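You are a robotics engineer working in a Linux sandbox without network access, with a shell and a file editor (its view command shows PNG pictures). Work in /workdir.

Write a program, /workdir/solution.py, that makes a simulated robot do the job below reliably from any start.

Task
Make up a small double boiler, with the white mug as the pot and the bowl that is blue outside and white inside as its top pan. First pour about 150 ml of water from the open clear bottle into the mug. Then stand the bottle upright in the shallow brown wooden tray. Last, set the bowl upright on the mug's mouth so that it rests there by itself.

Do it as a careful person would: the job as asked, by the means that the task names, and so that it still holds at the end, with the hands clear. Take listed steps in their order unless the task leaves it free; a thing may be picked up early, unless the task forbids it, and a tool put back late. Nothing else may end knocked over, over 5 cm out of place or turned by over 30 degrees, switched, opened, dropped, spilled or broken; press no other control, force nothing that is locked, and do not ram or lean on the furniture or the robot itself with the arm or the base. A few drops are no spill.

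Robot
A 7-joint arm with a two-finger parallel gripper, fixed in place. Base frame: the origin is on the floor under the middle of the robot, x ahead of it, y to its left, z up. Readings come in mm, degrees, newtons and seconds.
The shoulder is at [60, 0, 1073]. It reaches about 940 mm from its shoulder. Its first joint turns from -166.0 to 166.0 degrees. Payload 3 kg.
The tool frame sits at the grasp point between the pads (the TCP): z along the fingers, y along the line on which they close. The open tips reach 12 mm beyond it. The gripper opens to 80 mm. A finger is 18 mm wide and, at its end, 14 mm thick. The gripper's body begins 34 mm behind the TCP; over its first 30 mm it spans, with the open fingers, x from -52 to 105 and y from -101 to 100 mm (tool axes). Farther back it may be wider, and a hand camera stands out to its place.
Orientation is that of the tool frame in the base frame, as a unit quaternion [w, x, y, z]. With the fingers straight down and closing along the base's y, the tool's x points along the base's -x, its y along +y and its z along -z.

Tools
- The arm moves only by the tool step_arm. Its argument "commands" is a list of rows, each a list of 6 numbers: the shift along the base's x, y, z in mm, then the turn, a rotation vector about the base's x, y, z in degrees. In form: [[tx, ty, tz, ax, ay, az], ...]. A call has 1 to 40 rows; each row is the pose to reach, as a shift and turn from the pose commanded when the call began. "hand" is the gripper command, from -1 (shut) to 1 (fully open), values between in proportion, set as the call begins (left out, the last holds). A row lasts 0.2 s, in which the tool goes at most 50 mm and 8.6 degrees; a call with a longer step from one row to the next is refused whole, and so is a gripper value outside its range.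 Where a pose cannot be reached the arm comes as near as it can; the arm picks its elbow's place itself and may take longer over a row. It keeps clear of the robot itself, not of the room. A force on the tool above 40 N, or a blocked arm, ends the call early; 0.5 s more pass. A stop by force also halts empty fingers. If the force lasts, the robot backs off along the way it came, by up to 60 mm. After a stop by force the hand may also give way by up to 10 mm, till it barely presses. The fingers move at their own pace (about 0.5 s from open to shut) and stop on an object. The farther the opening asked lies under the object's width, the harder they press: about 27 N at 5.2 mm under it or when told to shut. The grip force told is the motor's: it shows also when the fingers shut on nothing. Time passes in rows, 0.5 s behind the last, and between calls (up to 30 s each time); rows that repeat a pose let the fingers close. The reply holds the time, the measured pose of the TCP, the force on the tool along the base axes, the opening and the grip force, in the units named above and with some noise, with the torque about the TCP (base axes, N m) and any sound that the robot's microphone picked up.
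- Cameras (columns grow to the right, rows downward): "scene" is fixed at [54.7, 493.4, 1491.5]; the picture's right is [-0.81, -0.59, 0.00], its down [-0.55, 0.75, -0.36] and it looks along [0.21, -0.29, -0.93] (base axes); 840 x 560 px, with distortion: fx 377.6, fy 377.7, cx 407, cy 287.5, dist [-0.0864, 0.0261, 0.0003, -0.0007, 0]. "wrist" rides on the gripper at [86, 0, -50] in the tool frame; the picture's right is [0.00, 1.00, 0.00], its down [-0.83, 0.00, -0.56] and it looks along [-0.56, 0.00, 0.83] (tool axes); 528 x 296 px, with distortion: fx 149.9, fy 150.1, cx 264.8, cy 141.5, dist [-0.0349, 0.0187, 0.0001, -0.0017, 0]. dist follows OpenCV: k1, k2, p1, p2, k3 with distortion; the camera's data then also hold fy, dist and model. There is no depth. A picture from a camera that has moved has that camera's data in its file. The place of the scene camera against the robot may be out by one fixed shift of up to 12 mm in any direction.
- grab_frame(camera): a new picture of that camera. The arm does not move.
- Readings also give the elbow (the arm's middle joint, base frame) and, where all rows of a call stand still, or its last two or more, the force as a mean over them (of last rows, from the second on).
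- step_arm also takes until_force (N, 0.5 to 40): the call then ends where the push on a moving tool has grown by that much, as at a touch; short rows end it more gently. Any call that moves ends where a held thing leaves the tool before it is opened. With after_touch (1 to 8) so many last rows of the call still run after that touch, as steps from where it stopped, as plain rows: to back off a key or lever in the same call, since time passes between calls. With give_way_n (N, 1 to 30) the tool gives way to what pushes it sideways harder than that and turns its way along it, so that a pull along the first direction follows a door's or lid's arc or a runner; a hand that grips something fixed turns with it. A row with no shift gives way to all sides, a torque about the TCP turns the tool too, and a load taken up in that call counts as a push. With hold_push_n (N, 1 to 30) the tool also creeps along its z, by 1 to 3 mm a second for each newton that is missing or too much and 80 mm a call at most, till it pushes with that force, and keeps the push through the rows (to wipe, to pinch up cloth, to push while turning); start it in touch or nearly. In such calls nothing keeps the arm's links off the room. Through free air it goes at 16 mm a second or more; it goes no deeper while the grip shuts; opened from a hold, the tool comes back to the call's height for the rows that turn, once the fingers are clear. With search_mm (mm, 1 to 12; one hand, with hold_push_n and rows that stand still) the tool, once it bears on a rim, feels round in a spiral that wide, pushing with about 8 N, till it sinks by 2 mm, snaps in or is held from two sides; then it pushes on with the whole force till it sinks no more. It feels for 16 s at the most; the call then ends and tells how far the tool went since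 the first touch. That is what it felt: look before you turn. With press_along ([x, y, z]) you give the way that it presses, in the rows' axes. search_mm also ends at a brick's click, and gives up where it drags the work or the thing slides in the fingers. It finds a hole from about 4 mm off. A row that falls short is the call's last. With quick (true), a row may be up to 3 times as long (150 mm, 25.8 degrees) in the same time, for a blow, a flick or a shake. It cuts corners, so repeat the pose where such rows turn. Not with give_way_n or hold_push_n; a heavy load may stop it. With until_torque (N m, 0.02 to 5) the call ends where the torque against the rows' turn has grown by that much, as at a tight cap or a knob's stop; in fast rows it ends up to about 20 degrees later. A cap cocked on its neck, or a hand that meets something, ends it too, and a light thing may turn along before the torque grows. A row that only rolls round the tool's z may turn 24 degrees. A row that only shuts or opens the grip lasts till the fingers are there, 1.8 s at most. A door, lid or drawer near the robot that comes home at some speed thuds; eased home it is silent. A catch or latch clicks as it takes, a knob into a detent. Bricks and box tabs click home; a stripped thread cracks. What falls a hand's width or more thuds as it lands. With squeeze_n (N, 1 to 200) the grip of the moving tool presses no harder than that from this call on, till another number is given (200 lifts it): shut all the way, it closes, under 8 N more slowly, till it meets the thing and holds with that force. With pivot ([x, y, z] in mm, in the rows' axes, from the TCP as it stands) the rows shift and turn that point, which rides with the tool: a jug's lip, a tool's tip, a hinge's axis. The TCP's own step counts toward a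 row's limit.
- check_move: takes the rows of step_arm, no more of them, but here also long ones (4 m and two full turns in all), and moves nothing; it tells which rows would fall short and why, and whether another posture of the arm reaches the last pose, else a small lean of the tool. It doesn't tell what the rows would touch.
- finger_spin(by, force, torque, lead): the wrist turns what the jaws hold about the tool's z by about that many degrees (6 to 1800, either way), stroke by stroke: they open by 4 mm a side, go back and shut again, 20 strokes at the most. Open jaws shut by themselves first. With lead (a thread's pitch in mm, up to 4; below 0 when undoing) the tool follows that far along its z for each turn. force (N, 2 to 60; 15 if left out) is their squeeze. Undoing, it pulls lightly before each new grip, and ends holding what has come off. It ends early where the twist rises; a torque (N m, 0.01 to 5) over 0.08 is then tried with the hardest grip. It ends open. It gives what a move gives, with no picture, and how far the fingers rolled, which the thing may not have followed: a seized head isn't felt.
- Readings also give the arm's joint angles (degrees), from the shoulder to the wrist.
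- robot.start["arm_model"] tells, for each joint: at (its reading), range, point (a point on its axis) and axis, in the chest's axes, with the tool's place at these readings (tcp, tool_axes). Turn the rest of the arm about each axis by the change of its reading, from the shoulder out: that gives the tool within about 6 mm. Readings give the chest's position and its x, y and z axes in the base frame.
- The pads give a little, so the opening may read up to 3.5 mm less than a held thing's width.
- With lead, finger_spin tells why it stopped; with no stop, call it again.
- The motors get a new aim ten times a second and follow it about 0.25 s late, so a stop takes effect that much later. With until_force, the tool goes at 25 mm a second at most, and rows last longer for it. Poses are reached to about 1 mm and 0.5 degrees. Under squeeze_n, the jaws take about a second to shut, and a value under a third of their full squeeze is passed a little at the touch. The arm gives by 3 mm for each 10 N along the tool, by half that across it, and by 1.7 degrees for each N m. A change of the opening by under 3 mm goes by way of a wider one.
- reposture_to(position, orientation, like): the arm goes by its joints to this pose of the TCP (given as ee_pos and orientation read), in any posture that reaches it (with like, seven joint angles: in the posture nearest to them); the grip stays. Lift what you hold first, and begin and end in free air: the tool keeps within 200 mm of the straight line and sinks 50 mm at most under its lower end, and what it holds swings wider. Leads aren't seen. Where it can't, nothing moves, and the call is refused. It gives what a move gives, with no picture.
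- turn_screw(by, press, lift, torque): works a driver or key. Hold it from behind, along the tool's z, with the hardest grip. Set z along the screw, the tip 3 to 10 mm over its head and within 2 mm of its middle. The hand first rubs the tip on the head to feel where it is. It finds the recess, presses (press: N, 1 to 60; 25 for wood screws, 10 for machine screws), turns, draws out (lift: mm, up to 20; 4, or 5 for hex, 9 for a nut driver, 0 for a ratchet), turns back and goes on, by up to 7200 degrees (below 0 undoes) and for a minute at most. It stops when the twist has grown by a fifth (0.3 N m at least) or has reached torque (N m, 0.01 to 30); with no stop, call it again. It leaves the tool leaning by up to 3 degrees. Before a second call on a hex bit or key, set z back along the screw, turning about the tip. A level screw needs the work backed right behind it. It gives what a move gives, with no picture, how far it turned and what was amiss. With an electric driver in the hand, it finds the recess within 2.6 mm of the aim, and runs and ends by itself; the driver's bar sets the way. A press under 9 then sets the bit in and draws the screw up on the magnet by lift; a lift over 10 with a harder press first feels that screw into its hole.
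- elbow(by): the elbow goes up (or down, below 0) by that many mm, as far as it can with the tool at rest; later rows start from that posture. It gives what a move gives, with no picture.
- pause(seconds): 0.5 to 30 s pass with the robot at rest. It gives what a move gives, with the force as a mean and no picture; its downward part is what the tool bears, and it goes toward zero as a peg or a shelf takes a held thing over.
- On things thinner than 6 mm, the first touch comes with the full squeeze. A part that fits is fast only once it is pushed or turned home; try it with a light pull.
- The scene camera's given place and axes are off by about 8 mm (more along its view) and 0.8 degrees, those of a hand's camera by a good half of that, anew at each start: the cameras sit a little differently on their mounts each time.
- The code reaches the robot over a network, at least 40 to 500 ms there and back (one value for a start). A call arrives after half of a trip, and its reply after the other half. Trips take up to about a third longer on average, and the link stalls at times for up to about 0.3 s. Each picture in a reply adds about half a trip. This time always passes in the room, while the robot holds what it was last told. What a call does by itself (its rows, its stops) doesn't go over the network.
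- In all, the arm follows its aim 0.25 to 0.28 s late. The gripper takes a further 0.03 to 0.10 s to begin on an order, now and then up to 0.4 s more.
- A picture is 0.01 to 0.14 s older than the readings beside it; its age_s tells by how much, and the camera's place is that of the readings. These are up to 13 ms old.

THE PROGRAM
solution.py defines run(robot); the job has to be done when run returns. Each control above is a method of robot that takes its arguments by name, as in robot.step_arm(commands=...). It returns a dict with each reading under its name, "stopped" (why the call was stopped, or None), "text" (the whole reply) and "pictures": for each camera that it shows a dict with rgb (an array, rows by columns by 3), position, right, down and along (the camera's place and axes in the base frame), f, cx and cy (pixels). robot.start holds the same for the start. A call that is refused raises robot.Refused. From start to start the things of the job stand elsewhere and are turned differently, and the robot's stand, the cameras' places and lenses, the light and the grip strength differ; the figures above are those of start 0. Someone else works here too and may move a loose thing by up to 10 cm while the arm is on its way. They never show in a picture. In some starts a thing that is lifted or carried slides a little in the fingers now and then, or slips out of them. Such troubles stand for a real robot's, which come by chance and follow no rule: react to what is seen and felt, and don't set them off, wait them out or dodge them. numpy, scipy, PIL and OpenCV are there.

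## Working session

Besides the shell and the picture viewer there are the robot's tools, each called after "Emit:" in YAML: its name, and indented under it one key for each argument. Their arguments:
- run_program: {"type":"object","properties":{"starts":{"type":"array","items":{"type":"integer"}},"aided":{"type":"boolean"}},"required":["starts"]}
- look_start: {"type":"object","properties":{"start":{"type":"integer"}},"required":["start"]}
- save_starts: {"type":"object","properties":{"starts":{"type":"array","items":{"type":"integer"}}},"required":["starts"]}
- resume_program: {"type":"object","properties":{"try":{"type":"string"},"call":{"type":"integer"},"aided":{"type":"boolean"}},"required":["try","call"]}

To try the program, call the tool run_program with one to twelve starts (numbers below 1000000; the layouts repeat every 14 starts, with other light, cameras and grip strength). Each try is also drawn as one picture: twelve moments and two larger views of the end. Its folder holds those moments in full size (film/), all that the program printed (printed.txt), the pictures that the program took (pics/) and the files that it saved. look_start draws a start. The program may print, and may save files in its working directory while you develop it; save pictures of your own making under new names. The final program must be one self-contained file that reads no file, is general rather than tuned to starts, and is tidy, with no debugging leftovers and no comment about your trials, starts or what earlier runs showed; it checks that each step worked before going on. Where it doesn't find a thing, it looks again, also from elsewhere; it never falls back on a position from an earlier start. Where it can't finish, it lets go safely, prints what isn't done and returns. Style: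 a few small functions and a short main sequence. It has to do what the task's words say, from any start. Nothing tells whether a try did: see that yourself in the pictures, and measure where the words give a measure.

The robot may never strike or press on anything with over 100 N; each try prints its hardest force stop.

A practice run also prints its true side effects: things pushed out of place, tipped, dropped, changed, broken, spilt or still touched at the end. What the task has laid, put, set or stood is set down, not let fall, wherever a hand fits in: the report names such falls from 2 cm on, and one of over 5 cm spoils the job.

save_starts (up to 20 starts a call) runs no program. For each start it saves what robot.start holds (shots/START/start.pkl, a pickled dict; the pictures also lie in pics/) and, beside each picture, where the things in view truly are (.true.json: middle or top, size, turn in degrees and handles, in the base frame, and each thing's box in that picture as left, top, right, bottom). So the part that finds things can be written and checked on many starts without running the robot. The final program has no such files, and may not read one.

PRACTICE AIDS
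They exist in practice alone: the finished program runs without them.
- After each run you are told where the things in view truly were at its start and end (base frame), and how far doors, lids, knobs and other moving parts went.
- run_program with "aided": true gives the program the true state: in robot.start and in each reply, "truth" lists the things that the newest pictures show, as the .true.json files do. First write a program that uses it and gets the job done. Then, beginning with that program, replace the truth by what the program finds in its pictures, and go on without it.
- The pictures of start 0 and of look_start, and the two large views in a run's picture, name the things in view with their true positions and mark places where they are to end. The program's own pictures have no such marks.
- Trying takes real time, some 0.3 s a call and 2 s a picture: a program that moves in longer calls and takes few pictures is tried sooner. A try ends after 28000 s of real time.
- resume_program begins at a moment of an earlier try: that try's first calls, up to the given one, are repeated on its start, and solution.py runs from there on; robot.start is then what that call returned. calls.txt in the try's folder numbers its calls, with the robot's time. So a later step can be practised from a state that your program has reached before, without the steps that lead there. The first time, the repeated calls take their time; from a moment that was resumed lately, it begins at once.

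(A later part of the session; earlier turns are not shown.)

```bash
cd /workdir; ls . dev runs; cat dev/aided1.py
```

```text
.:
dev
pics
runs
shots
solution.py
start0

dev:
aided1.py
cam.py
head.py
kin.py
mont.py
motion.py
showlog.py
t1.py
t2.py

runs:
002_start0
003_start0
004_start0
005_start1
005_start2
006_start2
007_start2
008_start13
008_start3
008_start5
008_start7
008_start8
008_start9
import cv2
import numpy as np
from scipy.optimize import minimize
from scipy.spatial.transform import Rotation

DESK = 740.0
UP = np.array([0.0, 0.0, 1.0])
AXIS = np.array([60.0, 0.0, 0.0])
CRUISE = 1110.0
GRIP_HEIGHT = 108.0
LIP = 213.0

HAND = np.array([(x, y, -47, 13) for x in (-9, 9) for y in (-89, -60, 60, 89)]
                + [(0, y, -78, 31) for y in (-72, -36, 0, 36, 72)]
                + [(-36, 0, -60, 24), (90, 0, -57, 24), (0, -62, -128, 30), (0, -47, 0, 13), (0, 47, 0, 13)]
                + [(0, 0, z, 50) for z in (-135, -185, -235)], float)


class Trouble(Exception):
    pass


def pose(position=(0, 0, 0), rotation=np.eye(3)):
    T = np.eye(4)
    T[:3, :3], T[:3, 3] = rotation, position
    return T


def turn(axis, degrees):
    return Rotation.from_rotvec(np.multiply(axis, degrees), degrees=True).as_matrix()


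def toward(degrees):
    return turn(UP, degrees)[:, 0]


def bearing(p):
    return np.degrees(np.arctan2(p[1] - AXIS[1], p[0] - AXIS[0]))


def shifted(T, shift):
    return pose(shift) @ T


def at_height(T, z):
    return shifted(T, UP * (z - T[2, 3]))


def gap(A, B):
    return np.r_[B[:3, 3] - A[:3, 3], Rotation.from_matrix(B[:3, :3] @ A[:3, :3].T).as_rotvec(degrees=True)]


def sweep(A, B, n):
    a, b = bearing(A[:3, 3]), bearing(B[:3, 3])
    b = b if abs(b - a) > 15 else a
    spin = lambda degrees: pose(AXIS, turn(UP, degrees)) @ pose(-AXIS)
    d = gap(A, spin(a - b) @ B)
    return [spin((b - a) * s) @ pose(A[:3, 3] + d[:3] * s, turn(d[3:], s) @ A[:3, :3]) for s in np.arange(1, n + 1) / n]


class Kinematics:
    def __init__(self, start):
        model, chest = start["arm_model"], np.array(start["chest position"])
        self.zero, (self.low, self.high) = np.array(model["at"]), np.array(model["range"]).T
        self.points, self.axes = model["point"] + chest, np.array(model["axis"])
        self.tool = pose(model["tcp"] + chest, np.array(model["tool_axes"]).T)

    def forward(self, q):
        T, points, axes = np.tile(np.eye(4), (len(q), 1, 1)), [], []
        for i, (point, axis) in enumerate(zip(self.points, self.axes)):
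            points.append(T[:, :3, :3] @ point + T[:, :3, 3])
            axes.append(T[:, :3, :3] @ axis)
            T[:, :3, :3] = T[:, :3, :3] @ turn(axis, q[:, i:i + 1] - self.zero[i])
            T[:, :3, 3] = points[-1] - T[:, :3, :3] @ point
        return np.stack(points, 1), np.stack(axes, 1), T @ self.tool

    def follow(self, q, goals, rounds=4):
        for _ in range(rounds):
            points, axes, T = self.forward(q)
            twist = Rotation.from_matrix(goals[:, :3, :3] @ T[:, :3, :3].swapaxes(1, 2)).as_rotvec()
            error = np.c_[(goals - T)[:, :3, 3] / 300, twist]
            Jt = np.concatenate([np.cross(axes, T[:, None, :3, 3] - points) / 300, axes], 2)
            step = (Jt @ np.linalg.solve(Jt.swapaxes(1, 2) @ Jt + 1e-3 * np.eye(6), error[..., None]))[..., 0]
            q = np.clip(q + np.degrees(step / np.maximum(1, 3 * abs(step).max(1, keepdims=True))), self.low, self.high)
        return q, 300 * np.linalg.norm(error, axis=1)

    def balls(self, q, carried):
        points, axes, T = self.forward(q)
        wrist, forearm, side = points[:, 4], axes[:, 4], axes[:, 5]
        links = [wrist, wrist + 80 * side, wrist + 70 * side - 100 * forearm, wrist - 210 * forearm, points[:, 3]]
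        local = np.vstack([HAND, *carried])
        centres = local[:, :3] @ T[:, :3, :3].swapaxes(1, 2) + T[:, None, :3, 3]
        return np.concatenate([np.stack(links, 1), centres], 1), np.r_[58, 55, 42, 62, 90, local[:, 3]]

    def rate(self, q, routes, obstacles, carried=()):
        q = np.tile(q, (len(routes), 1))
        here = self.forward(q[:1])[2][0]
        paths = np.array([sum((sweep(A, B, 6) for A, B in zip([here] + r, r)), []) for r in routes])
        miss, slack, room = 0, np.inf, np.inf
        for goals in paths.swapaxes(0, 1):
            q, error = self.follow(q, goals)
            centres, radii = self.balls(q, carried)
            out = np.linalg.norm(centres[:, :, None, :2] - obstacles[:, :2], axis=3) - obstacles[:, 2]
            over = centres[:, :, None, 2] - obstacles[:, 3]
            distance = np.hypot(np.maximum(out, 0), np.maximum(over, 0)) - radii[:, None]
            room = np.minimum(room, distance.min(1))
            miss = np.maximum(miss, error)
            slack = np.minimum(slack, np.minimum(np.minimum(q - self.low, self.high - q).min(1), q[:, 3] - 22))
        cost = (np.maximum(40 - room, 0) ** 2).sum(1) + np.maximum(25 - slack, 0) ** 2 + 100 * miss
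        self.info = (miss, slack, room, q)
        return np.where((miss < 4) & (slack > 1) & (room.min(1) > 0), cost, np.inf)


def side_grip(heading, pitch=4.0):
    return turn(UP, heading) @ turn([0, 1, 0], pitch) @ np.array([[0, 0, 1], [0, -1, 0], [1, 0, 0]])


def survey_pose(azimuth, radius=480.0, height=1160.0, lean=7.0):
    return pose(AXIS + radius * toward(azimuth) + height * UP, turn(UP, azimuth) @ turn([0, 1, 0], 180 + lean))


def bottle_grip(foot, heading):
    return pose(foot + GRIP_HEIGHT * UP - 4 * toward(heading), side_grip(heading))


def bottle_route(foot, heading):
    G = bottle_grip(foot, heading)
    near = shifted(G, -75 * toward(heading))
    return [at_height(near, CRUISE), shifted(near, [0, 0, 130]), near, G, shifted(G, [0, 0, 130])]


def pour_pose(mug, heading, aside, tilt):
    d = toward(heading + aside)
    lip = mug + d * np.interp(tilt, [0, 60], [-70, -12]) + UP * np.interp(tilt, [0, 45, 60, 72, 85], [340, 210, 166, 136, 120])
    upright = pose([0, 0, 0], turn(UP, heading))
    bottle = pose(lip, turn(np.cross(UP, d), tilt)) @ pose(-13 * d - LIP * UP) @ upright
    return bottle


def rim_grip(foot, side, sign, lean=20.0):
    R = turn(UP, side) @ turn([0, 1, 0], lean) @ np.array([[0, sign, 0], [sign, 0, 0], [0, 0, -1]])
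    return pose(foot + 76 * toward(side) + 68 * UP + 13 * R[:, 2], R)

import pickle
np.set_printoptions(precision=1,suppress=True,linewidth=200)
class Bot:
    def __init__(s,robot):
        s.robot=robot; s.r=robot.start; s.K=Kinematics(robot.start); s.L={}; s.log=[]; s.T={}
        s.take(robot.start['truth'])
    def take(s,truth):
        f=lambda v: np.array([v[0],v[1],DESK])
        for t in truth:
            k={'water bottle':'bottle','mug':'mug','bowl':'bowl','piece tray':'tray'}.get(t['name'])
            if not k: continue
            p=f(t.get('centre',t.get('top')))
            if k=='mug': s.yaw=t['yaw']; p=p-17.8*toward(s.yaw)
            if k in s.L and k!=getattr(s,'held',None) and np.linalg.norm(p-s.L[k])>2.5: print('  MOVED',k,s.L[k],p,s.r['time'])
            s.L[k]=p; s.T[k]=t
    @property
    def tool(s):
        w,x,y,z=s.r['orientation']
        return pose(s.r['ee_pos'],Rotation.from_quat([x,y,z,w]).as_matrix())
    def obst(s,*skip):
        L=s.L
        o={'desk':[(0,0,5000,DESK)],'bottle':[(*L['bottle'][:2],32,958)],'mug':[(*L['mug'][:2],39,835),(*(L['mug']+58*toward(s.yaw))[:2],20,828)],'bowl':[(*L['bowl'][:2],75,808)],'tray':[(*L['tray'][:2],88,762)]}
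        return np.array(sum((v for k,v in o.items() if k not in skip),[]))
    def best(s,opts,route,obst,car=()):
        c=s.K.rate(np.array(s.r['joint angles']),[route(o) for o in opts],obst,car); i=c.argmin()
        print('plan',opts[i],c[i],np.isfinite(c).sum(),s.K.info[2][i],s.K.info[3][i])
        if not np.isfinite(c[i]): raise Trouble('no route')
        return opts[i]
    def go(s,*keys,mm=35,deg=6,**kw):
        path=[]
        for A,B in zip((s.tool,)+keys,keys):
            d=gap(A,B); path+=sweep(A,B,int(max(np.linalg.norm(d[:3])/mm,np.linalg.norm(d[3:])/deg))+1)
        path+=path[-1:]
        for k in range(0,len(path),40):
            T=s.tool
            s.r=s.robot.step_arm(commands=[list(gap(T,P)) for P in path[k:k+40]],**kw)
            extra=[l for l in s.r['text'].split('\n') if l.split(':')[0] not in ('time','ee_pos','orientation','wrist_force','mean force','moment','width','finger_force','joint angles','elbow','chest position','chest axes',"joints allow a turn about the tool's z of")]
            if extra: print('  EXTRA',s.r['time'],[x[:70] for x in extra],s.r['ee_pos'],s.r['width'])
            if s.r['stopped'] and 'until_force' not in kw: raise Trouble(s.r['stopped'])
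        e=gap(s.tool,keys[-1])
        if 'until_force' not in kw and abs(e).max()>2: print('  SHORT',e,s.r['joint angles'])
    def grip(s,v):
        s.r=s.robot.step_arm(commands=[[0]*6]*5,hand=v); print('grip',v,s.r['width'],s.r['finger_force'])
    def weigh(s,t):
        s.r=s.robot.pause(seconds=t); return -s.r['mean force'][2]
    def look(s,tag,cam='wrist'):
        g=s.robot.grab_frame(camera=cam); s.take(g['truth'])
        s.log.append(dict(tag=tag,pic=g['pictures'][cam],cam=cam,tool=s.tool,width=s.r['width'],truth=dict(s.T),L=dict(s.L)))
        h=getattr(s,'held',None)
        if h: 
            t=s.T[h]; print('  in hand',tag,s.r['time'],(np.linalg.inv(s.tool)@np.r_[t['centre'],1])[:3],'tilt',t['tilt'],t['foot_top_z'],s.r['width'],s.r['finger_force'])
HEADINGS=list(range(-100,101,10))
def take_bottle(b):
    b.go(survey_pose(bearing(b.L['bottle']),max(400,np.linalg.norm((b.L['bottle']-AXIS)[:2])-150),1110),hand=1); b.look('above bottle')
    for attempt in range(4):
        foot=b.L['bottle']; az=bearing(foot)
        h=az+b.best(HEADINGS,lambda h:bottle_route(foot,az+h),b.obst('bottle'))
        r=bottle_route(foot,h)
        b.go(r[0],shifted(r[2],[0,0,70]-50*toward(h))); b.look('hover')
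        if np.linalg.norm(b.L['bottle']-foot)>10: b.go(at_height(b.tool,CRUISE)); continue
        b.go(r[2]); b.look('near')
        if np.linalg.norm(b.L['bottle']-foot)>10: b.go(at_height(b.tool,CRUISE)); continue
        b.go(shifted(r[3],-42*toward(h)),mm=15); b.look('close')
        if np.linalg.norm(b.L['bottle']-foot)>10: b.go(r[2],at_height(r[2],CRUISE)); continue
        b.go(r[3],mm=12); b.grip(-1); b.held='bottle'; b.look('shut')
        try:
            b.go(shifted(r[3],[0,0,12]),mm=6); print('weight',b.weigh(2))
            b.go(r[4]); b.look('up')
        except Trouble as e:
            print('TROUBLE',e); b.look('slipped'); b.look('slipped','scene'); b.held=None; b.grip(1); b.go(shifted(b.tool,-75*toward(h))); b.go(at_height(b.tool,CRUISE)); b.look('after slip'); continue
        return
def pour(b):
    held=np.linalg.inv(bottle_grip(np.zeros(3),0))
    car=[np.r_[(held@[0,0,z,1])[:3],r] for z,r in ((33,33),(65,33),(95,33),(125,33),(160,24),(198,16))]
    az=bearing(b.L['mug'])
    P=lambda o,t: pour_pose(b.L['mug'],az+o[0],o[1],t)@np.linalg.inv(held)
    o=b.best([(h,a) for h in range(-120,136,15) for a in (-55,55)],lambda o:[P(o,t) for t in (0,45,72,88,45,0)],b.obst('bottle'),car)
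    b.go(P(o,0),mm=30); b.look('pour0'); w0=b.weigh(8)
    b.go(*[P(o,t) for t in (15,30,45)],deg=4); b.look('pour45')
    b.go(P(o,60),deg=3); b.look('pour60')
    b.go(P(o,66),P(o,72),deg=2); 
    for t in np.arange(77,95,1.5):
        b.go(P(o,t),deg=1); w=b.weigh(3); print('  ',t,round((w0-w)*102))
        if w0-w>1.2: break
    b.look('pourend')
    b.go(P(o,70),deg=4); print('poured',w0,(w0-b.weigh(8))*102)
    b.go(*[P(o,t) for t in (60,45,30,15,0)],deg=5); b.look('upright')
    return car
def stand(b,car):
    for attempt in range(4):
        foot=b.L['tray']+5*UP; az=bearing(foot)
        held=np.linalg.inv(bottle_grip(np.zeros(3),0))
        peek=lambda o: pour_pose(foot+80*UP-30*toward(az+o[0]+o[1]),az+o[0],o[1],35)@held.__class__.__call__(np.ndarray,0) if 0 else pour_pose(foot+70*UP,az+o[0],o[1],35)@np.linalg.inv(held)
        o=b.best([(h,a) for h in HEADINGS for a in (-70,70)],lambda o:[peek(o)]+bottle_route(foot,az+o[0])[::-1],b.obst('bottle')); h=az+o[0]
        r=bottle_route(foot,h)
        b.go(peek(o),mm=30); b.look('tray side')
        b.go(r[4]); b.look('tray over')
        b.go(shifted(r[3],[0,0,35])); b.look('tray low')
        if np.linalg.norm(b.L['tray']-foot)<10: break
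        b.go(r[4])
    b.go(shifted(r[3],[0,0,-12]),mm=2,until_force=2); print('contact',gap(r[3],b.tool),b.weigh(2))
    b.grip(0.66); b.look('loose'); b.grip(1); b.look('released'); b.held=None
    b.go(r[2],mm=15); b.look('stood'); b.go(r[1]); b.look('stood high'); b.go(r[0])
def bowl(b):
    for attempt in range(4):
        b.go(survey_pose(bearing(b.L['bowl']),max(400,np.linalg.norm((b.L['bowl']-AXIS)[:2])-170),1110),hand=0.2); b.look('above bowl')
        foot=b.L['bowl']; az=bearing(foot)
        def br(o):
            G=rim_grip(foot,az+o[0],o[1]); near=G@pose([0,0,-60]); return [at_height(near,CRUISE),shifted(near,[0,0,100]),near,G,shifted(G,[0,0,140])]
        o=b.best([(h,s) for h in range(0,360,15) for s in (-1,1)],br,b.obst('bowl')); r=br(o); sg=o[1]
        b.go(*r[:2]); b.look('bowl hover')
        if np.linalg.norm(b.L['bowl']-foot)>10: b.go(r[0]); continue
        b.go(r[2]); b.look('bowl near')
        if np.linalg.norm(b.L['bowl']-foot)>10: b.go(r[0]); continue
        b.go(r[3],mm=12); b.grip(-1); b.held='bowl'; b.look('bowl shut')
        try:
            b.go(shifted(r[3],[0,0,15]),mm=5); print('weight',b.weigh(3),b.r['moment']); b.look('bowl lifted')
            b.go(r[4],mm=20); b.look('bowl up')
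        except Trouble as e:
            print('TROUBLE',e); b.look('slipped'); b.held=None; b.grip(0.2); b.go(at_height(b.tool,CRUISE)); continue
        break
    az2=bearing(b.L['mug'])
    def pr(h):
        G=rim_grip(b.L['mug']+85*UP,az2+h,sg); near=G@pose([0,0,-60]); return [shifted(G,[0,0,55]),G,near,shifted(near,[0,0,100])]
    car=[np.r_[(np.linalg.inv(rim_grip(np.zeros(3),0,sg))@np.r_[50*toward(a)+50*UP,1])[:3],30] for a in range(0,360,45)]
    h=b.best(list(range(-180,180,15)),pr,b.obst('bowl','mug'),car); r=pr(h)
    b.go(r[0],mm=20); b.look('over mug'); r=pr(h)
    b.go(shifted(r[1],[0,0,25]),mm=15); b.look('over mug low')
    b.go(shifted(r[1],[0,0,-20]),mm=2,until_force=2); print('contact',gap(r[1],b.tool),b.weigh(2)); b.look('contact')
    b.grip(0); b.look('released'); b.held=None
    b.go(b.tool@pose([0,0,-60]),mm=12); b.look('done'); b.go(shifted(b.tool,[0,0,100])); b.look('done high'); print(b.T['bowl'],b.T['mug'])
def run(robot):
    b=Bot(robot)
    try:
        az=np.mean([bearing(b.L[k]) for k in b.L])
        for a in (45,15,-15,-45):
            b.go(survey_pose(az+a)); b.look('survey')
        take_bottle(b); car=pour(b); stand(b,car); bowl(b)
    except Trouble as e:
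        print('TROUBLE',e); b.look('trouble'); b.look('trouble','scene')
    finally:
        pickle.dump(b.log,open('log.pkl','wb')); print('.'*1500)
```

```bash
cd /workdir; for d in runs/008_*; do echo "=== $d"; grep -v '^\.*$' $d/printed.txt | cut -c1-220 | head -70; done | head -330
```

```text
=== runs/008_start13
plan 40 0.18660308763975048 9 [ 52.3 157.4 129.8 230.9 307.8] [ 27.7  36.4  -0.7  99.3 119.3  59.7  37.9]
grip -1 60.1 37.7
  in hand shut 30.1 [-2.7 -0.1  4.3] tilt 0 [740.0, 953.0] 60.1 37.7
weight 4.05
  in hand up 35.9 [-2.3 -0.5  4.3] tilt 0 [869.0, 1082.0] 60.1 37.8
plan (120, -55) 419.3847384316461 8 [ 58.1  20.8  33.1 131.9 151. ] [ 31.8  63.9   2.9  51.7  53.1 133.6  48.6]
  in hand pour0 41.1 [-1.9 -0.4  4.3] tilt 0 [866.0, 1079.0] 60.1 38.4
  in hand pour45 53.2 [-2.  -0.   4.6] tilt 45 [781.0, 985.0] 60.1 38.4
  in hand pour60 55.5 [-2.5 -0.3  4.4] tilt 60 [779.0, 949.0] 60.1 38.3
   77.0 17
   78.5 15
   80.0 16
   81.5 47
   83.0 75
   84.5 120
   86.0 164
  in hand pourend 93.3 [-2.5  0.1  4.6] tilt 86 [821.0, 909.0] 60.3 37.7
poured 4.14 161.15999999999997
  in hand upright 108.5 [-2.4  0.4  3.8] tilt 0 [865.0, 1079.0] 60.3 37.8
plan (20, 70) 201.0758409273033 4 [ 57.3  30.4 107.  147.1  35.3] [ 53.2 -13.1  12.3 145.5 138.2  48.1  31.7]
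  in hand tray side 113.2 [-2.   0.2  3.9] tilt 35 [860.0, 1086.0] 60.3 38.2
  in hand tray over 115.4 [-1.9  0.5  4.6] tilt 1 [874.0, 1088.0] 60.3 37.8
  in hand tray low 117.1 [-2.2 -0.2  4.9] tilt 0 [779.0, 992.0] 60.3 37.2
  EXTRA 121.9 ['stopped in row 19: the force on the tool changed by as much as was ask'] [224.8, 599.0, 853.9] 60.3
contact [0.5 1.  0.9 0.1 0.2 0.3] 0.64
grip 0.66 67.0 0.1
  in hand loose 126.4 [-2.6 -0.4  5.2] tilt 0 [745.0, 958.0] 67.0 0.1
grip 1 79.8 0.0
  in hand released 128.5 [-2.6 -0.3  5.2] tilt 0 [745.0, 958.0] 79.8 0.0
plan (240, 1) 330.6315664086267 4 [ 26.7 122.7  72.2  62.7 173.6] [  36.7   56.7   28.1   59.6   -5.3   59.7 -156.8]
grip -1 11.6 38.1
  in hand bowl shut 155.4 [  0.4 -61.8  42.8] tilt 2 [739.0, 813.0] 11.6 38.1
weight 3.25 [-0.19, -0.07, -0.01]
  in hand bowl lifted 161.7 [  0.5 -61.8  42.8] tilt 2 [755.0, 831.0] 11.6 37.7
  in hand bowl up 164.2 [  0.6 -62.   43.2] tilt 2 [878.0, 954.0] 11.6 38.1
plan -135 0.05152634435971037 13 [105.   80.1  95. ] [   2.9    1.2   44.8  126.3   22.8   43.3 -160.2]
  in hand over mug 168.0 [ -0.2 -61.7  42.2] tilt 2 [879.0, 954.0] 11.6 37.8
  in hand over mug low 169.7 [ -0.3 -62.2  42.4] tilt 2 [849.0, 924.0] 11.6 38.1
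  EXTRA 173.0 ['stopped in row 12: the force on the tool changed by as much as was ask'] [415.3, 460.1, 887.3] 11.5
contact [-0.1  0.   6.5 -0.1  0.1 -0.3] 3.41
  in hand contact 175.7 [ -0.1 -61.7  42. ] tilt 2 [831.0, 907.0] 11.5 38.4
grip 0 40.6 0.1
  in hand released 177.7 [  0.2 -58.5  43.3] tilt 10 [817.0, 916.0] 40.6 0.1
{'name': 'bowl', 'centre': [400.0, 528.0, 867.0], 'size': [150.0, 148.0, 68.0], 'yaw': -19.0, 'tilt': 10, 'foot_top_z': [817.0, 916.0]} {'name': 'mug', 'centre': [418.0, 530.0, 787.0], 'size': [116.0, 78.0, 95.0], 'yaw':
=== runs/008_start3
  SHORT [ 3.4 -1.7  1.1 -0.2 -0.5  0.1] [75.8, -9.9, 3.9, 115.5, 1.2, 81.4, -0.4]
  SHORT [-3.8  2.6  0.2  0.   0.1  0.1] [63.8, -10.3, -13.4, 115.5, -2.3, 81.6, 1.4]
  SHORT [-4.2 -2.1  0.8  0.2 -0.1 -0. ] [47.4, -10.3, -25.4, 114.6, -4.2, 81.8, 3.6]
  SHORT [ 5.2  2.5  0.8 -0.   0.  -0. ] [57.4, 2.6, -11.2, 108.3, 0.6, 76.1, -0.1]
plan 40 0.05409404061183983 8 [ 52.3  72.2  54.4 191.4 321. ] [ 46.3  28.  -11.7 114.3 123.2  67.   34.7]
  SHORT [ 0.1 -3.3 -2.4  0.   0.1 -0.1] [40.5, 27.9, -17.9, 126.6, 116.9, 80.8, 27.4]
grip -1 58.3 42.9
  in hand shut 35.3 [-1.6  0.2  4.2] tilt 0 [740.0, 953.0] 58.3 42.9
weight 4.16
  SHORT [ 1.  -3.7 -1.5  0.2 -0.3 -0.1] [47.8, 28.0, -13.0, 114.1, 123.5, 66.8, 35.5]
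  in hand up 42.2 [-2.2  0.   4.5] tilt 0 [870.0, 1084.0] 58.3 43.0
plan (105, -55) 458.1485915715065 8 [ 58.1  20.8  38.5 141.  279.4] [ 41.7  54.9 -10.9  68.5  68.8 123.9  45.9]
  SHORT [-0.4  3.   0.  -0.5 -0.1 -0. ] [42.5, 54.8, -12.6, 69.0, 69.7, 124.7, 45.0]
  in hand pour0 47.1 [-1.7  0.   4.6] tilt 1 [866.0, 1080.0] 58.2 42.7
  in hand pour45 60.0 [-2.   0.5  4.8] tilt 45 [780.0, 989.0] 58.2 43.3
  SHORT [ 0.3 -1.   2.4 -0.1  0.1 -0. ] [55.5, 61.4, -26.2, 62.2, 49.4, 115.0, 81.1]
  in hand pour60 62.8 [-2.  -0.   4.5] tilt 60 [772.0, 950.0] 58.2 43.6
   77.0 -24
   78.5 -6
   80.0 17
   81.5 32
   83.0 76
   84.5 111
   86.0 124
  in hand pourend 104.9 [-1.7 -0.   4.1] tilt 85 [816.0, 914.0] 58.2 42.3
poured 4.08 142.79999999999998
  in hand upright 121.0 [-1.7 -0.1  4.3] tilt 0 [867.0, 1081.0] 58.5 42.3
plan (70, 70) 22.38249808581394 14 [ 57.3  72.6 104.3 187.9  35.3] [ 66.4   4.9  -8.  127.3  78.8  97.2  46.6]
  SHORT [ 0.5 -2.8  0.   0.4 -0.1 -0.3] [70.3, 25.8, -3.1, 112.4, 82.1, 79.1, 9.5]
  in hand tray side 125.7 [-1.3  0.   4.1] tilt 35 [861.0, 1086.0] 58.5 42.5
  in hand tray over 128.7 [-1.8 -0.4  4.4] tilt 1 [872.0, 1086.0] 58.5 42.1
  in hand tray low 131.0 [-1.6 -0.3  3.8] tilt 0 [781.0, 994.0] 58.5 42.4
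  EXTRA 136.4 ['stopped in row 20: the force on the tool changed by as much as was ask'] [53.1, 533.9, 853.6] 58.5
contact [ 1.3  1.2  0.6 -0.1 -0.  -0.1] -0.18
grip 0.66 66.3 0.0
  in hand loose 141.5 [-2.3  0.7  4.7] tilt 0 [745.0, 958.0] 66.3 0.0
grip 1 80.0 0.2
  in hand released 144.2 [-2.3  0.7  4.7] tilt 0 [745.0, 958.0] 80.0 0.2
  SHORT [-4.6  1.8  1.2  0.   0.   0. ] [64.7, 19.6, -6.5, 126.7, 78.4, 95.4, 32.6]
  SHORT [ 2.1 -1.7  2.5  0.   0.1  0. ] [63.7, 5.0, -4.9, 127.4, 78.9, 96.6, 46.5]
  SHORT [ 1.4 -0.2 -3.7  0.2  0.   0.1] [69.4, 39.0, -12.3, 54.6, 7.2, 94.2, -2.8]
plan (150, 1) 415.7005808249606 5 [ 26.7 117.3  24.8  37.1 183.2] [ 71.   51.1  -7.   66.   -8.2  46.8 -50.2]
grip -1 9.9 43.3
  in hand bowl shut 170.1 [ -2.5 -62.2  41.9] tilt 2 [739.0, 814.0] 9.9 43.3
weight 3.27 [-0.1, 0.22, -0.03]
  in hand bowl lifted 177.2 [ -2.5 -61.7  41.7] tilt 3 [755.0, 832.0] 9.9 42.5
  in hand bowl up 180.3 [ -2.8 -61.8  41.2] tilt 3 [880.0, 958.0] 9.9 43.5
plan 90 0.05360004552470351 16 [105.   90.7 185.4] [ 94.   29.9 -27.4  86.   -6.8  70.6  12.3]
  in hand over mug 184.5 [ -3.  -62.3  41.4] tilt 2 [880.0, 957.0] 9.9 43.2
  in hand over mug low 186.8 [ -1.9 -61.6  41.3] tilt 3 [850.0, 928.0] 9.9 42.8
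  EXTRA 190.6 ['stopped in row 12: the force on the tool changed by as much as was ask'] [338.6, 615.1, 886.9] 9.9
contact [ 0.1 -1.1  6.1 -0.1  0.1 -0.3] 2.93
  in hand contact 193.6 [ -3.  -61.5  41.4] tilt 3 [831.0, 908.0] 9.9 43.4
grip 0 39.9 0.1
  in hand released 196.2 [ -0.1 -58.1  42.3] tilt 9 [816.0, 917.0] 39.9 0.1
  SHORT [-2.2 -1.5  1.7 -0.1 -0.1 -0. ] [91.8, 29.5, -24.7, 85.2, -8.2, 71.5, 13.1]
{'name': 'bowl', 'centre': [398.0, 580.0, 867.0], 'size': [150.0, 148.0, 68.0], 'yaw': -61.0, 'tilt': 9, 'foot_top_z': [816.0, 917.0]} {'name': 'mug', 'centre': [418.0, 580.0, 787.0], 'size': [116.0, 78.0, 95.0], 'yaw': 
=== runs/008_start5
  SHORT [ 1.4  0.   2.3  0.2 -0.   0.1] [67.0, -10.6, -14.5, 115.9, -2.5, 81.4, 2.3]
plan 80 195.111035491577 6 [ 52.3  60.   26.1 101.2 231. ] [42.5 53.2 -7.6 72.2 87.9 96.5 54.1]
  SHORT [-0.3 -2.1 -0.4  0.1 -0.1 -0. ] [33.7, 72.8, -4.2, 55.1, 82.6, 99.3, 50.9]
grip -1 58.4 42.3
  in hand shut 29.4 [-1.6 -0.1  4.4] tilt 0 [740.0, 953.0] 58.4 42.3
weight 4.13
  SHORT [-1.4 -0.9  2.1 -0.1  0.2 -0. ] [40.5, 53.6, -4.5, 71.5, 85.8, 95.2, 54.1]
  in hand up 35.1 [-2.6 -0.2  4.6] tilt 0 [867.0, 1080.0] 58.2 41.2
plan (105, -55) 429.4556408918872 7 [ 58.1  20.8  36.5 122.6 153.9] [ 42.   49.9  -5.7  76.6  63.  120.8  43.1]
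  in hand pour0 37.7 [-2.4 -0.1  4.4] tilt 0 [867.0, 1080.0] 58.2 41.1
  in hand pour45 49.8 [-3.  -0.4  4.7] tilt 45 [775.0, 989.0] 58.2 40.6
  in hand pour60 52.0 [-2.5  0.5  5.3] tilt 60 [771.0, 954.0] 58.2 40.6
   77.0 -2
   78.5 -1
   80.0 38
   81.5 53
   83.0 89
   84.5 123
  in hand pourend 84.5 [-2.3  0.7  4.8] tilt 84 [808.0, 917.0] 58.1 40.7
poured 4.1 112.19999999999996
  in hand upright 99.4 [-6.4 -0.4  6. ] tilt 1 [861.0, 1075.0] 58.1 40.5
plan (40, 70) 22.369051434260168 10 [ 57.3  47.1 112.5 194.6  35.3] [ 55.5 -13.3   2.4 147.9 106.7  69.   43.3]
  in hand tray side 103.1 [-6.4  0.4  6. ] tilt 35 [862.0, 1075.0] 58.1 40.9
  in hand tray over 105.4 [-12.6   0.2   6.3] tilt 1 [864.0, 1078.0] 58.1 41.4
  in hand tray low 107.0 [-12.8  -0.1   6.7] tilt 1 [768.0, 982.0] 58.1 40.5
  EXTRA 110.6 ['stopped in row 14: the force on the tool changed by as much as was ask'] [145.1, 555.0, 864.8] 58.1
contact [-1.  -0.6 11.8 -0.1 -0.1  0. ] -0.03
grip 0.66 66.1 0.0
  in hand loose 115.0 [-13.2   1.    8.6] tilt 0 [745.0, 958.0] 66.1 0.0
grip 1 80.0 0.1
  in hand released 117.1 [-13.2   1.    8.5] tilt 0 [745.0, 958.0] 80.0 0.1
plan (225, 1) 225.36696082613122 6 [ 26.7 135.8  60.6  33.3 206.4] [  45.1   53.1   22.2   65.    -2.1   51.7 -142.1]
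  SHORT [ 2.2 -1.   3.2  0.1 -0.1 -0. ] [43.9, 57.5, 21.3, 70.3, -1.9, 42.9, -145.1]
grip -1 9.2 42.0
  in hand bowl shut 142.1 [ -1.1 -63.   43.3] tilt 3 [738.0, 817.0] 9.2 42.0
weight 3.4 [-0.27, -0.08, -0.05]
  in hand bowl lifted 148.3 [ -1.  -62.5  43.6] tilt 4 [751.0, 833.0] 9.2 42.1
  in hand bowl up 150.7 [ -1.5 -62.7  42.5] tilt 4 [876.0, 957.0] 9.2 41.8
plan -180 0.044728334917874576 14 [105.   86.5 103.4] [ 55.7  -4.    7.7 135.4   1.1  28.6 -90.8]
  in hand over mug 154.5 [ -0.9 -62.6  43.1] tilt 4 [875.0, 956.0] 9.2 41.7
  in hand over mug low 156.0 [ -0.7 -62.5  42.6] tilt 4 [847.0, 928.0] 9.2 41.9
  EXTRA 159.2 ['stopped in row 12: the force on the tool changed by as much as was ask'] [316.5, 515.5, 887.4] 9.1
contact [-1.7 -0.5  6.6 -0.1 -0.5 -0.4] 2.96
  in hand contact 161.8 [ -1.2 -63.   43.1] tilt 5 [828.0, 911.0] 9.1 42.1
grip 0 40.2 0.0
  in hand released 163.8 [  1.5 -59.5  43.6] tilt 10 [815.0, 919.0] 40.2 0.0
  SHORT [ 2.6 -0.6 -1.1  0.1 -0.  -0.1] [54.4, -4.9, 9.3, 135.1, 1.1, 29.7, -90.1]
{'name': 'bowl', 'centre': [350.0, 578.0, 867.0], 'size': [150.0, 148.0, 68.0], 'yaw': -46.0, 'tilt': 10, 'foot_top_z': [815.0, 919.0]} {'name': 'mug', 'centre': [368.0, 580.0, 787.0], 'size': [116.0, 78.0, 95.0], 'yaw':
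=== runs/008_start7
  SHORT [-2.   1.3  0.3 -0.   0.3  0.1] [57.5, -10.3, -8.4, 115.6, -1.6, 81.4, 1.1]
  SHORT [5.4 0.7 0.1 0.  0.  0.1] [45.3, -12.2, -24.3, 116.5, -4.7, 81.7, 4.3]
  SHORT [-2.8 -0.1  0.5 -0.1 -0.   0.1] [58.1, 5.7, -6.7, 104.3, 0.7, 77.1, -0.7]
plan 80 90.73010468684508 7 [ 52.3  65.7  30.5 101.8 199.2] [37.4 47.5 -4.  81.5 84.6 95.  50.4]
  SHORT [-2.3  0.4  0.6 -0.1 -0.1 -0. ] [32.2, 66.7, -6.9, 66.4, 83.1, 100.8, 45.3]
grip -1 59.5 32.3
  in hand shut 28.2 [-0.7  0.3  3.2] tilt 0 [740.0, 953.0] 59.5 32.3
weight 4.01
  in hand up 33.9 [-1.2 -0.3  3.3] tilt 1 [869.0, 1083.0] 59.5 32.2
plan (105, -55) 390.97770065608114 9 [ 58.1  20.8  37.6 120.4 128.3] [ 38.8  42.6  -5.3  88.8  58.9 118.8  37.7]
  in hand pour0 36.4 [-4.1 -0.2  3.2] tilt 1 [864.0, 1079.0] 58.7 32.5
  in hand pour45 48.3 [-13.1   0.8   7.2] tilt 45 [766.0, 981.0] 58.7 32.7
  in hand pour60 50.5 [-13.3   0.3   6.2] tilt 60 [765.0, 950.0] 58.7 32.6
   77.0 13
   78.5 5
   80.0 53
   81.5 64
   83.0 60
   84.5 127
  in hand pourend 82.1 [-12.5  -0.2   6.5] tilt 85 [807.0, 916.0] 58.7 33.3
poured 4.18 132.6
  SHORT [-2.2  0.7 -1.3  0.4 -0.1 -0.1] [39.0, 42.8, -5.9, 88.3, 59.1, 119.4, 38.1]
  in hand upright 96.8 [-16.7   0.3   8.8] tilt 6 [849.0, 1069.0] 58.7 32.7
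plan (20, 70) 447.6911040180189 6 [ 57.3  21.8  97.3 173.6  35.3] [ 60.9 -23.1   5.7 155.3 136.2  48.3  32.7]
  SHORT [ 2.6  0.3  0.7 -0.   0.2 -0.1] [56.4, 6.0, 3.7, 140.1, 137.1, 47.7, -11.3]
  in hand tray side 100.9 [-16.3   0.1   9.5] tilt 34 [852.0, 1067.0] 58.7 33.1
  in hand tray over 103.0 [-16.1  -0.6   9.2] tilt 6 [857.0, 1076.0] 58.7 32.8
  SHORT [ 3.1  1.9 -0.4  0.3 -0.4 -0.1] [60.8, 21.3, 7.2, 143.1, 148.7, 70.9, 6.2]
  in hand tray low 104.6 [-16.8  -0.3   9.3] tilt 5 [761.0, 981.0] 58.7 32.0
  EXTRA 107.3 ['stopped in row 10: the force on the tool changed by as much as was ask'] [185.9, 549.4, 870.5] 58.7
contact [-0.6  0.4 17.5 -0.2  0.3 -0. ] -0.31
grip 0.66 66.6 0.1
  in hand loose 111.5 [-18.   -1.3  18.7] tilt 0 [745.0, 958.0] 66.6 0.1
grip 1 79.8 0.0
  in hand released 113.4 [-18.1  -1.4  18.7] tilt 0 [745.0, 958.0] 79.8 0.0
  SHORT [-0.2  1.  -2.5 -0.3  0.  -0.1] [55.5, 23.1, 4.2, 151.8, 141.9, 81.2, 1.8]
  SHORT [ 0.1 -1.8  2.3  0.   0.1 -0.1] [59.9, -22.5, 6.7, 155.2, 136.4, 48.8, 32.6]
  SHORT [ 0.4  2.8  1.2  0.1 -0.4 -0.3] [60.2, 20.5, 4.1, 83.9, -1.1, 83.0, 0.4]
plan (240, 1) 181.9650517863606 4 [ 26.7 121.7  76.3  67.8 177. ] [  39.5   49.6   24.3   70.8    0.5   54.8 -159.4]
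  SHORT [ 0.2 -0.7 -2.1  0.   0.   0.2] [38.0, 46.5, 23.8, 73.1, 2.0, 55.8, -160.7]
  SHORT [ 1.3 -1.8  3.   0.   0.   0.2] [38.6, 55.3, 23.2, 73.9, 0.0, 46.7, -162.3]
grip -1 10.7 33.2
  in hand bowl shut 138.7 [  1.8 -62.3  43.8] tilt 3 [738.0, 816.0] 10.7 33.2
weight 3.35 [-0.21, -0.16, 0.0]
  in hand bowl lifted 144.6 [  1.9 -62.   43.6] tilt 3 [752.0, 832.0] 10.6 32.8
  in hand bowl up 146.9 [  2.2 -62.4  44. ] tilt 3 [876.0, 955.0] 10.6 33.1
plan -165 0.058373587085350634 11 [105.   59.2  86.5] [  34.4  -11.1   23.7  141.5   20.6   31.1 -123.9]
  in hand over mug 150.7 [  1.9 -58.6  47.8] tilt 2 [874.0, 949.0] 4.0 33.1
  in hand over mug low 152.3 [  1.7 -58.5  48.1] tilt 2 [842.0, 918.0] 4.0 32.7
  EXTRA 154.5 ['stopped in row 8: the force on the tool changed by as much as was aske'] [333.6, 460.6, 894.6] 4.0
contact [ 0.4  0.1 13.8  0.1 -0.4 -0. ] 1.78
  in hand contact 157.1 [  2.6 -58.1  47.7] tilt 2 [832.0, 908.0] 4.0 32.7
grip 0 40.1 0.0
  in hand released 159.0 [ -2.  -56.3  50.2] tilt 9 [817.0, 916.0] 40.1 0.0
  SHORT [-0.9  2.1  2.1  0.   0.   0. ] [35.4, -12.3, 22.6, 141.1, 19.9, 32.3, -123.2]
{'name': 'bowl', 'centre': [348.0, 530.0, 867.0], 'size': [150.0, 148.0, 68.0], 'yaw': -54.0, 'tilt': 9, 'foot_top_z': [817.0, 916.0]} {'name': 'mug', 'centre': [368.0, 530.0, 787.0], 'size': [116.0, 78.0, 95.0], 'yaw': 
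=== runs/008_start8
plan 70 0.01163572478510376 12 [ 52.3  55.8  70.6 216.5  85.2] [ 62.3  13.3 -30.  139.5  85.8  95.3  28.2]
grip -1 60.1 28.7
  in hand shut 30.5 [-0.9 -0.4  4.4] tilt 0 [740.0, 953.0] 60.1 28.7
weight 4.07
  in hand up 36.6 [-1.  -0.3  4.6] tilt 0 [871.0, 1084.0] 60.1 28.6
plan (105, -55) 389.78201133710945 9 [ 58.1  20.8  35.5 136.6 105.6] [ 54.8  41.5 -21.   93.3  63.2 124.2  32. ]
  in hand pour0 39.7 [-0.8 -0.   4.5] tilt 1 [867.0, 1080.0] 60.1 28.4
  in hand pour45 52.7 [-1.1  0.1  4. ] tilt 45 [776.0, 989.0] 60.1 28.8
  in hand pour60 55.8 [-1.7 -0.3  5.2] tilt 60 [773.0, 956.0] 60.1 28.6
   77.0 13
   78.5 13
   80.0 26
   81.5 39
   83.0 66
   84.5 98
   86.0 155
  in hand pourend 94.4 [-0.8 -0.6  4.4] tilt 86 [813.0, 916.0] 60.0 27.8
poured 4.08 144.84
  in hand upright 109.7 [-1.6  0.3  5.3] tilt 0 [867.0, 1080.0] 59.9 28.0
plan (-100, 70) 26.02316515183544 19 [ 57.3  78.9  91.5 114.6  35.3] [ 82.7  21.2  31.2 106.7 -64.  127.5 -39.9]
  in hand tray side 117.3 [-1.4  0.3  4.9] tilt 35 [867.0, 1080.0] 60.2 28.6
  in hand tray over 119.7 [-1.9 -0.   4.1] tilt 0 [875.0, 1088.0] 60.2 28.6
  in hand tray low 121.5 [-1.   0.4  4.3] tilt 1 [780.0, 993.0] 60.2 28.3
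  EXTRA 126.4 ['stopped in row 20: the force on the tool changed by as much as was ask'] [155.2, 456.1, 853.5] 60.2
contact [-0.1  0.6  0.5  0.1 -0.3  0. ] 0.02
grip 0.66 66.3 0.1
  in hand loose 131.0 [-2.2 -0.8  5. ] tilt 0 [745.0, 958.0] 66.3 0.1
grip 1 79.9 0.1
  in hand released 133.2 [-2.2 -0.8  5. ] tilt 0 [745.0, 958.0] 79.9 0.1
plan (120, 1) 178.31678966859394 12 [ 26.7  48.9  38.7  78.6 133.8] [ 62.8  43.9  17.3  77.2 -36.7  57.7  -3. ]
grip -1 10.0 28.4
  in hand bowl shut 155.1 [  2.4 -61.7  42.9] tilt 3 [740.0, 815.0] 10.0 28.4
weight 3.32 [-0.04, 0.21, 0.0]
  in hand bowl lifted 161.4 [  2.6 -62.3  42.5] tilt 3 [753.0, 831.0] 10.1 28.9
  in hand bowl up 163.9 [  2.5 -62.2  43.1] tilt 3 [878.0, 956.0] 10.1 28.8
plan 60 0.007322950280206663 17 [105.   41.6  85.3] [ 67.6  25.1  12.   87.8 -19.6  82.3  48.7]
  in hand over mug 167.6 [  2.1 -62.4  43.7] tilt 2 [879.0, 954.0] 10.1 29.0
  in hand over mug low 169.3 [  1.6 -62.3  42.4] tilt 3 [848.0, 925.0] 10.1 29.4
  EXTRA 172.6 ['stopped in row 11: the force on the tool changed by as much as was ask'] [258.3, 589.1, 888.0] 10.1
contact [-0.2  0.9  7.2 -0.2 -0.   0.1] 3.21
  in hand contact 175.2 [  2.6 -62.7  42.3] tilt 3 [831.0, 908.0] 10.1 28.9
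grip 0 39.6 0.0
  in hand released 177.3 [ -2.3 -59.   43.9] tilt 10 [816.0, 917.0] 39.6 0.0
{'name': 'bowl', 'centre': [300.0, 532.0, 867.0], 'size': [150.0, 148.0, 68.0], 'yaw': -61.0, 'tilt': 10, 'foot_top_z': [816.0, 917.0]} {'name': 'mug', 'centre': [318.0, 530.0, 787.0], 'size': [116.0, 78.0, 95.0], 'yaw':
=== runs/008_start9
  EXTRA 19.1 ['out of reach, approached as far as the arm can: row 11 (row 11: the ar'] [603.1, 495.1, 1110.0] 80.1
  SHORT [-0.6 13.3  0.   0.4  0.3  0.7] [41.3, 55.1, 4.2, 26.1, -3.9, 105.9, 0.7]
plan -10 555.9621781659524 1 [ 52.3  86.2  56.4 129.7 182.8] [  53.7   57.8  -16.6   60.1 -152.4   22.3  -10.8]
  EXTRA 21.2 ['out of reach, approached as far as the arm can: row 1 (row 1: the arm '] [602.5, 494.8, 1110.5] 80.1
  SHORT [   1.5   45.7 -192.5  -85.7  -65.9  131. ] [42.3, 53.2, 2.4, 29.5, -4.2, 104.5, -1.4]
grip -1 61.3 20.8
  in hand shut 36.1 [-2.8  0.2  2.8] tilt 0 [740.0, 953.0] 61.3 20.8
weight 4.08
  in hand up 43.3 [-89.1  -0.4  10.5] tilt 1 [781.0, 995.0] 26.1 20.9
plan (-75, -55) 370.6382688364236 10 [58.1 20.8 53.5 39.8 83. ] [108.5  51.2 -31.4  84.5 -62.6  79.3 -53.1]
  in hand pour0 48.6 [-92.6  -2.    9.2] tilt 1 [775.0, 989.0] 25.9 21.8
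  EXTRA 61.0 ['stops so far: 1, the hardest at 40 N', 'stopped in row 9: the force on the tool passed its limit at 40 N (the '] [307.7, 676.3, 933.5] 25.8
TROUBLE stopped in row 9: the force on the tool passed its limit at 40 N (the readings are from after the stop); the commanded pose is now the measured one
  in hand trouble 61.0 [-86.    2.2  27.7] tilt 18 [735.0, 961.0] 25.8 18.9
  in hand trouble 61.0 [-85.6   3.1  27.8] tilt 18 [735.0, 961.0] 25.8 18.9
```

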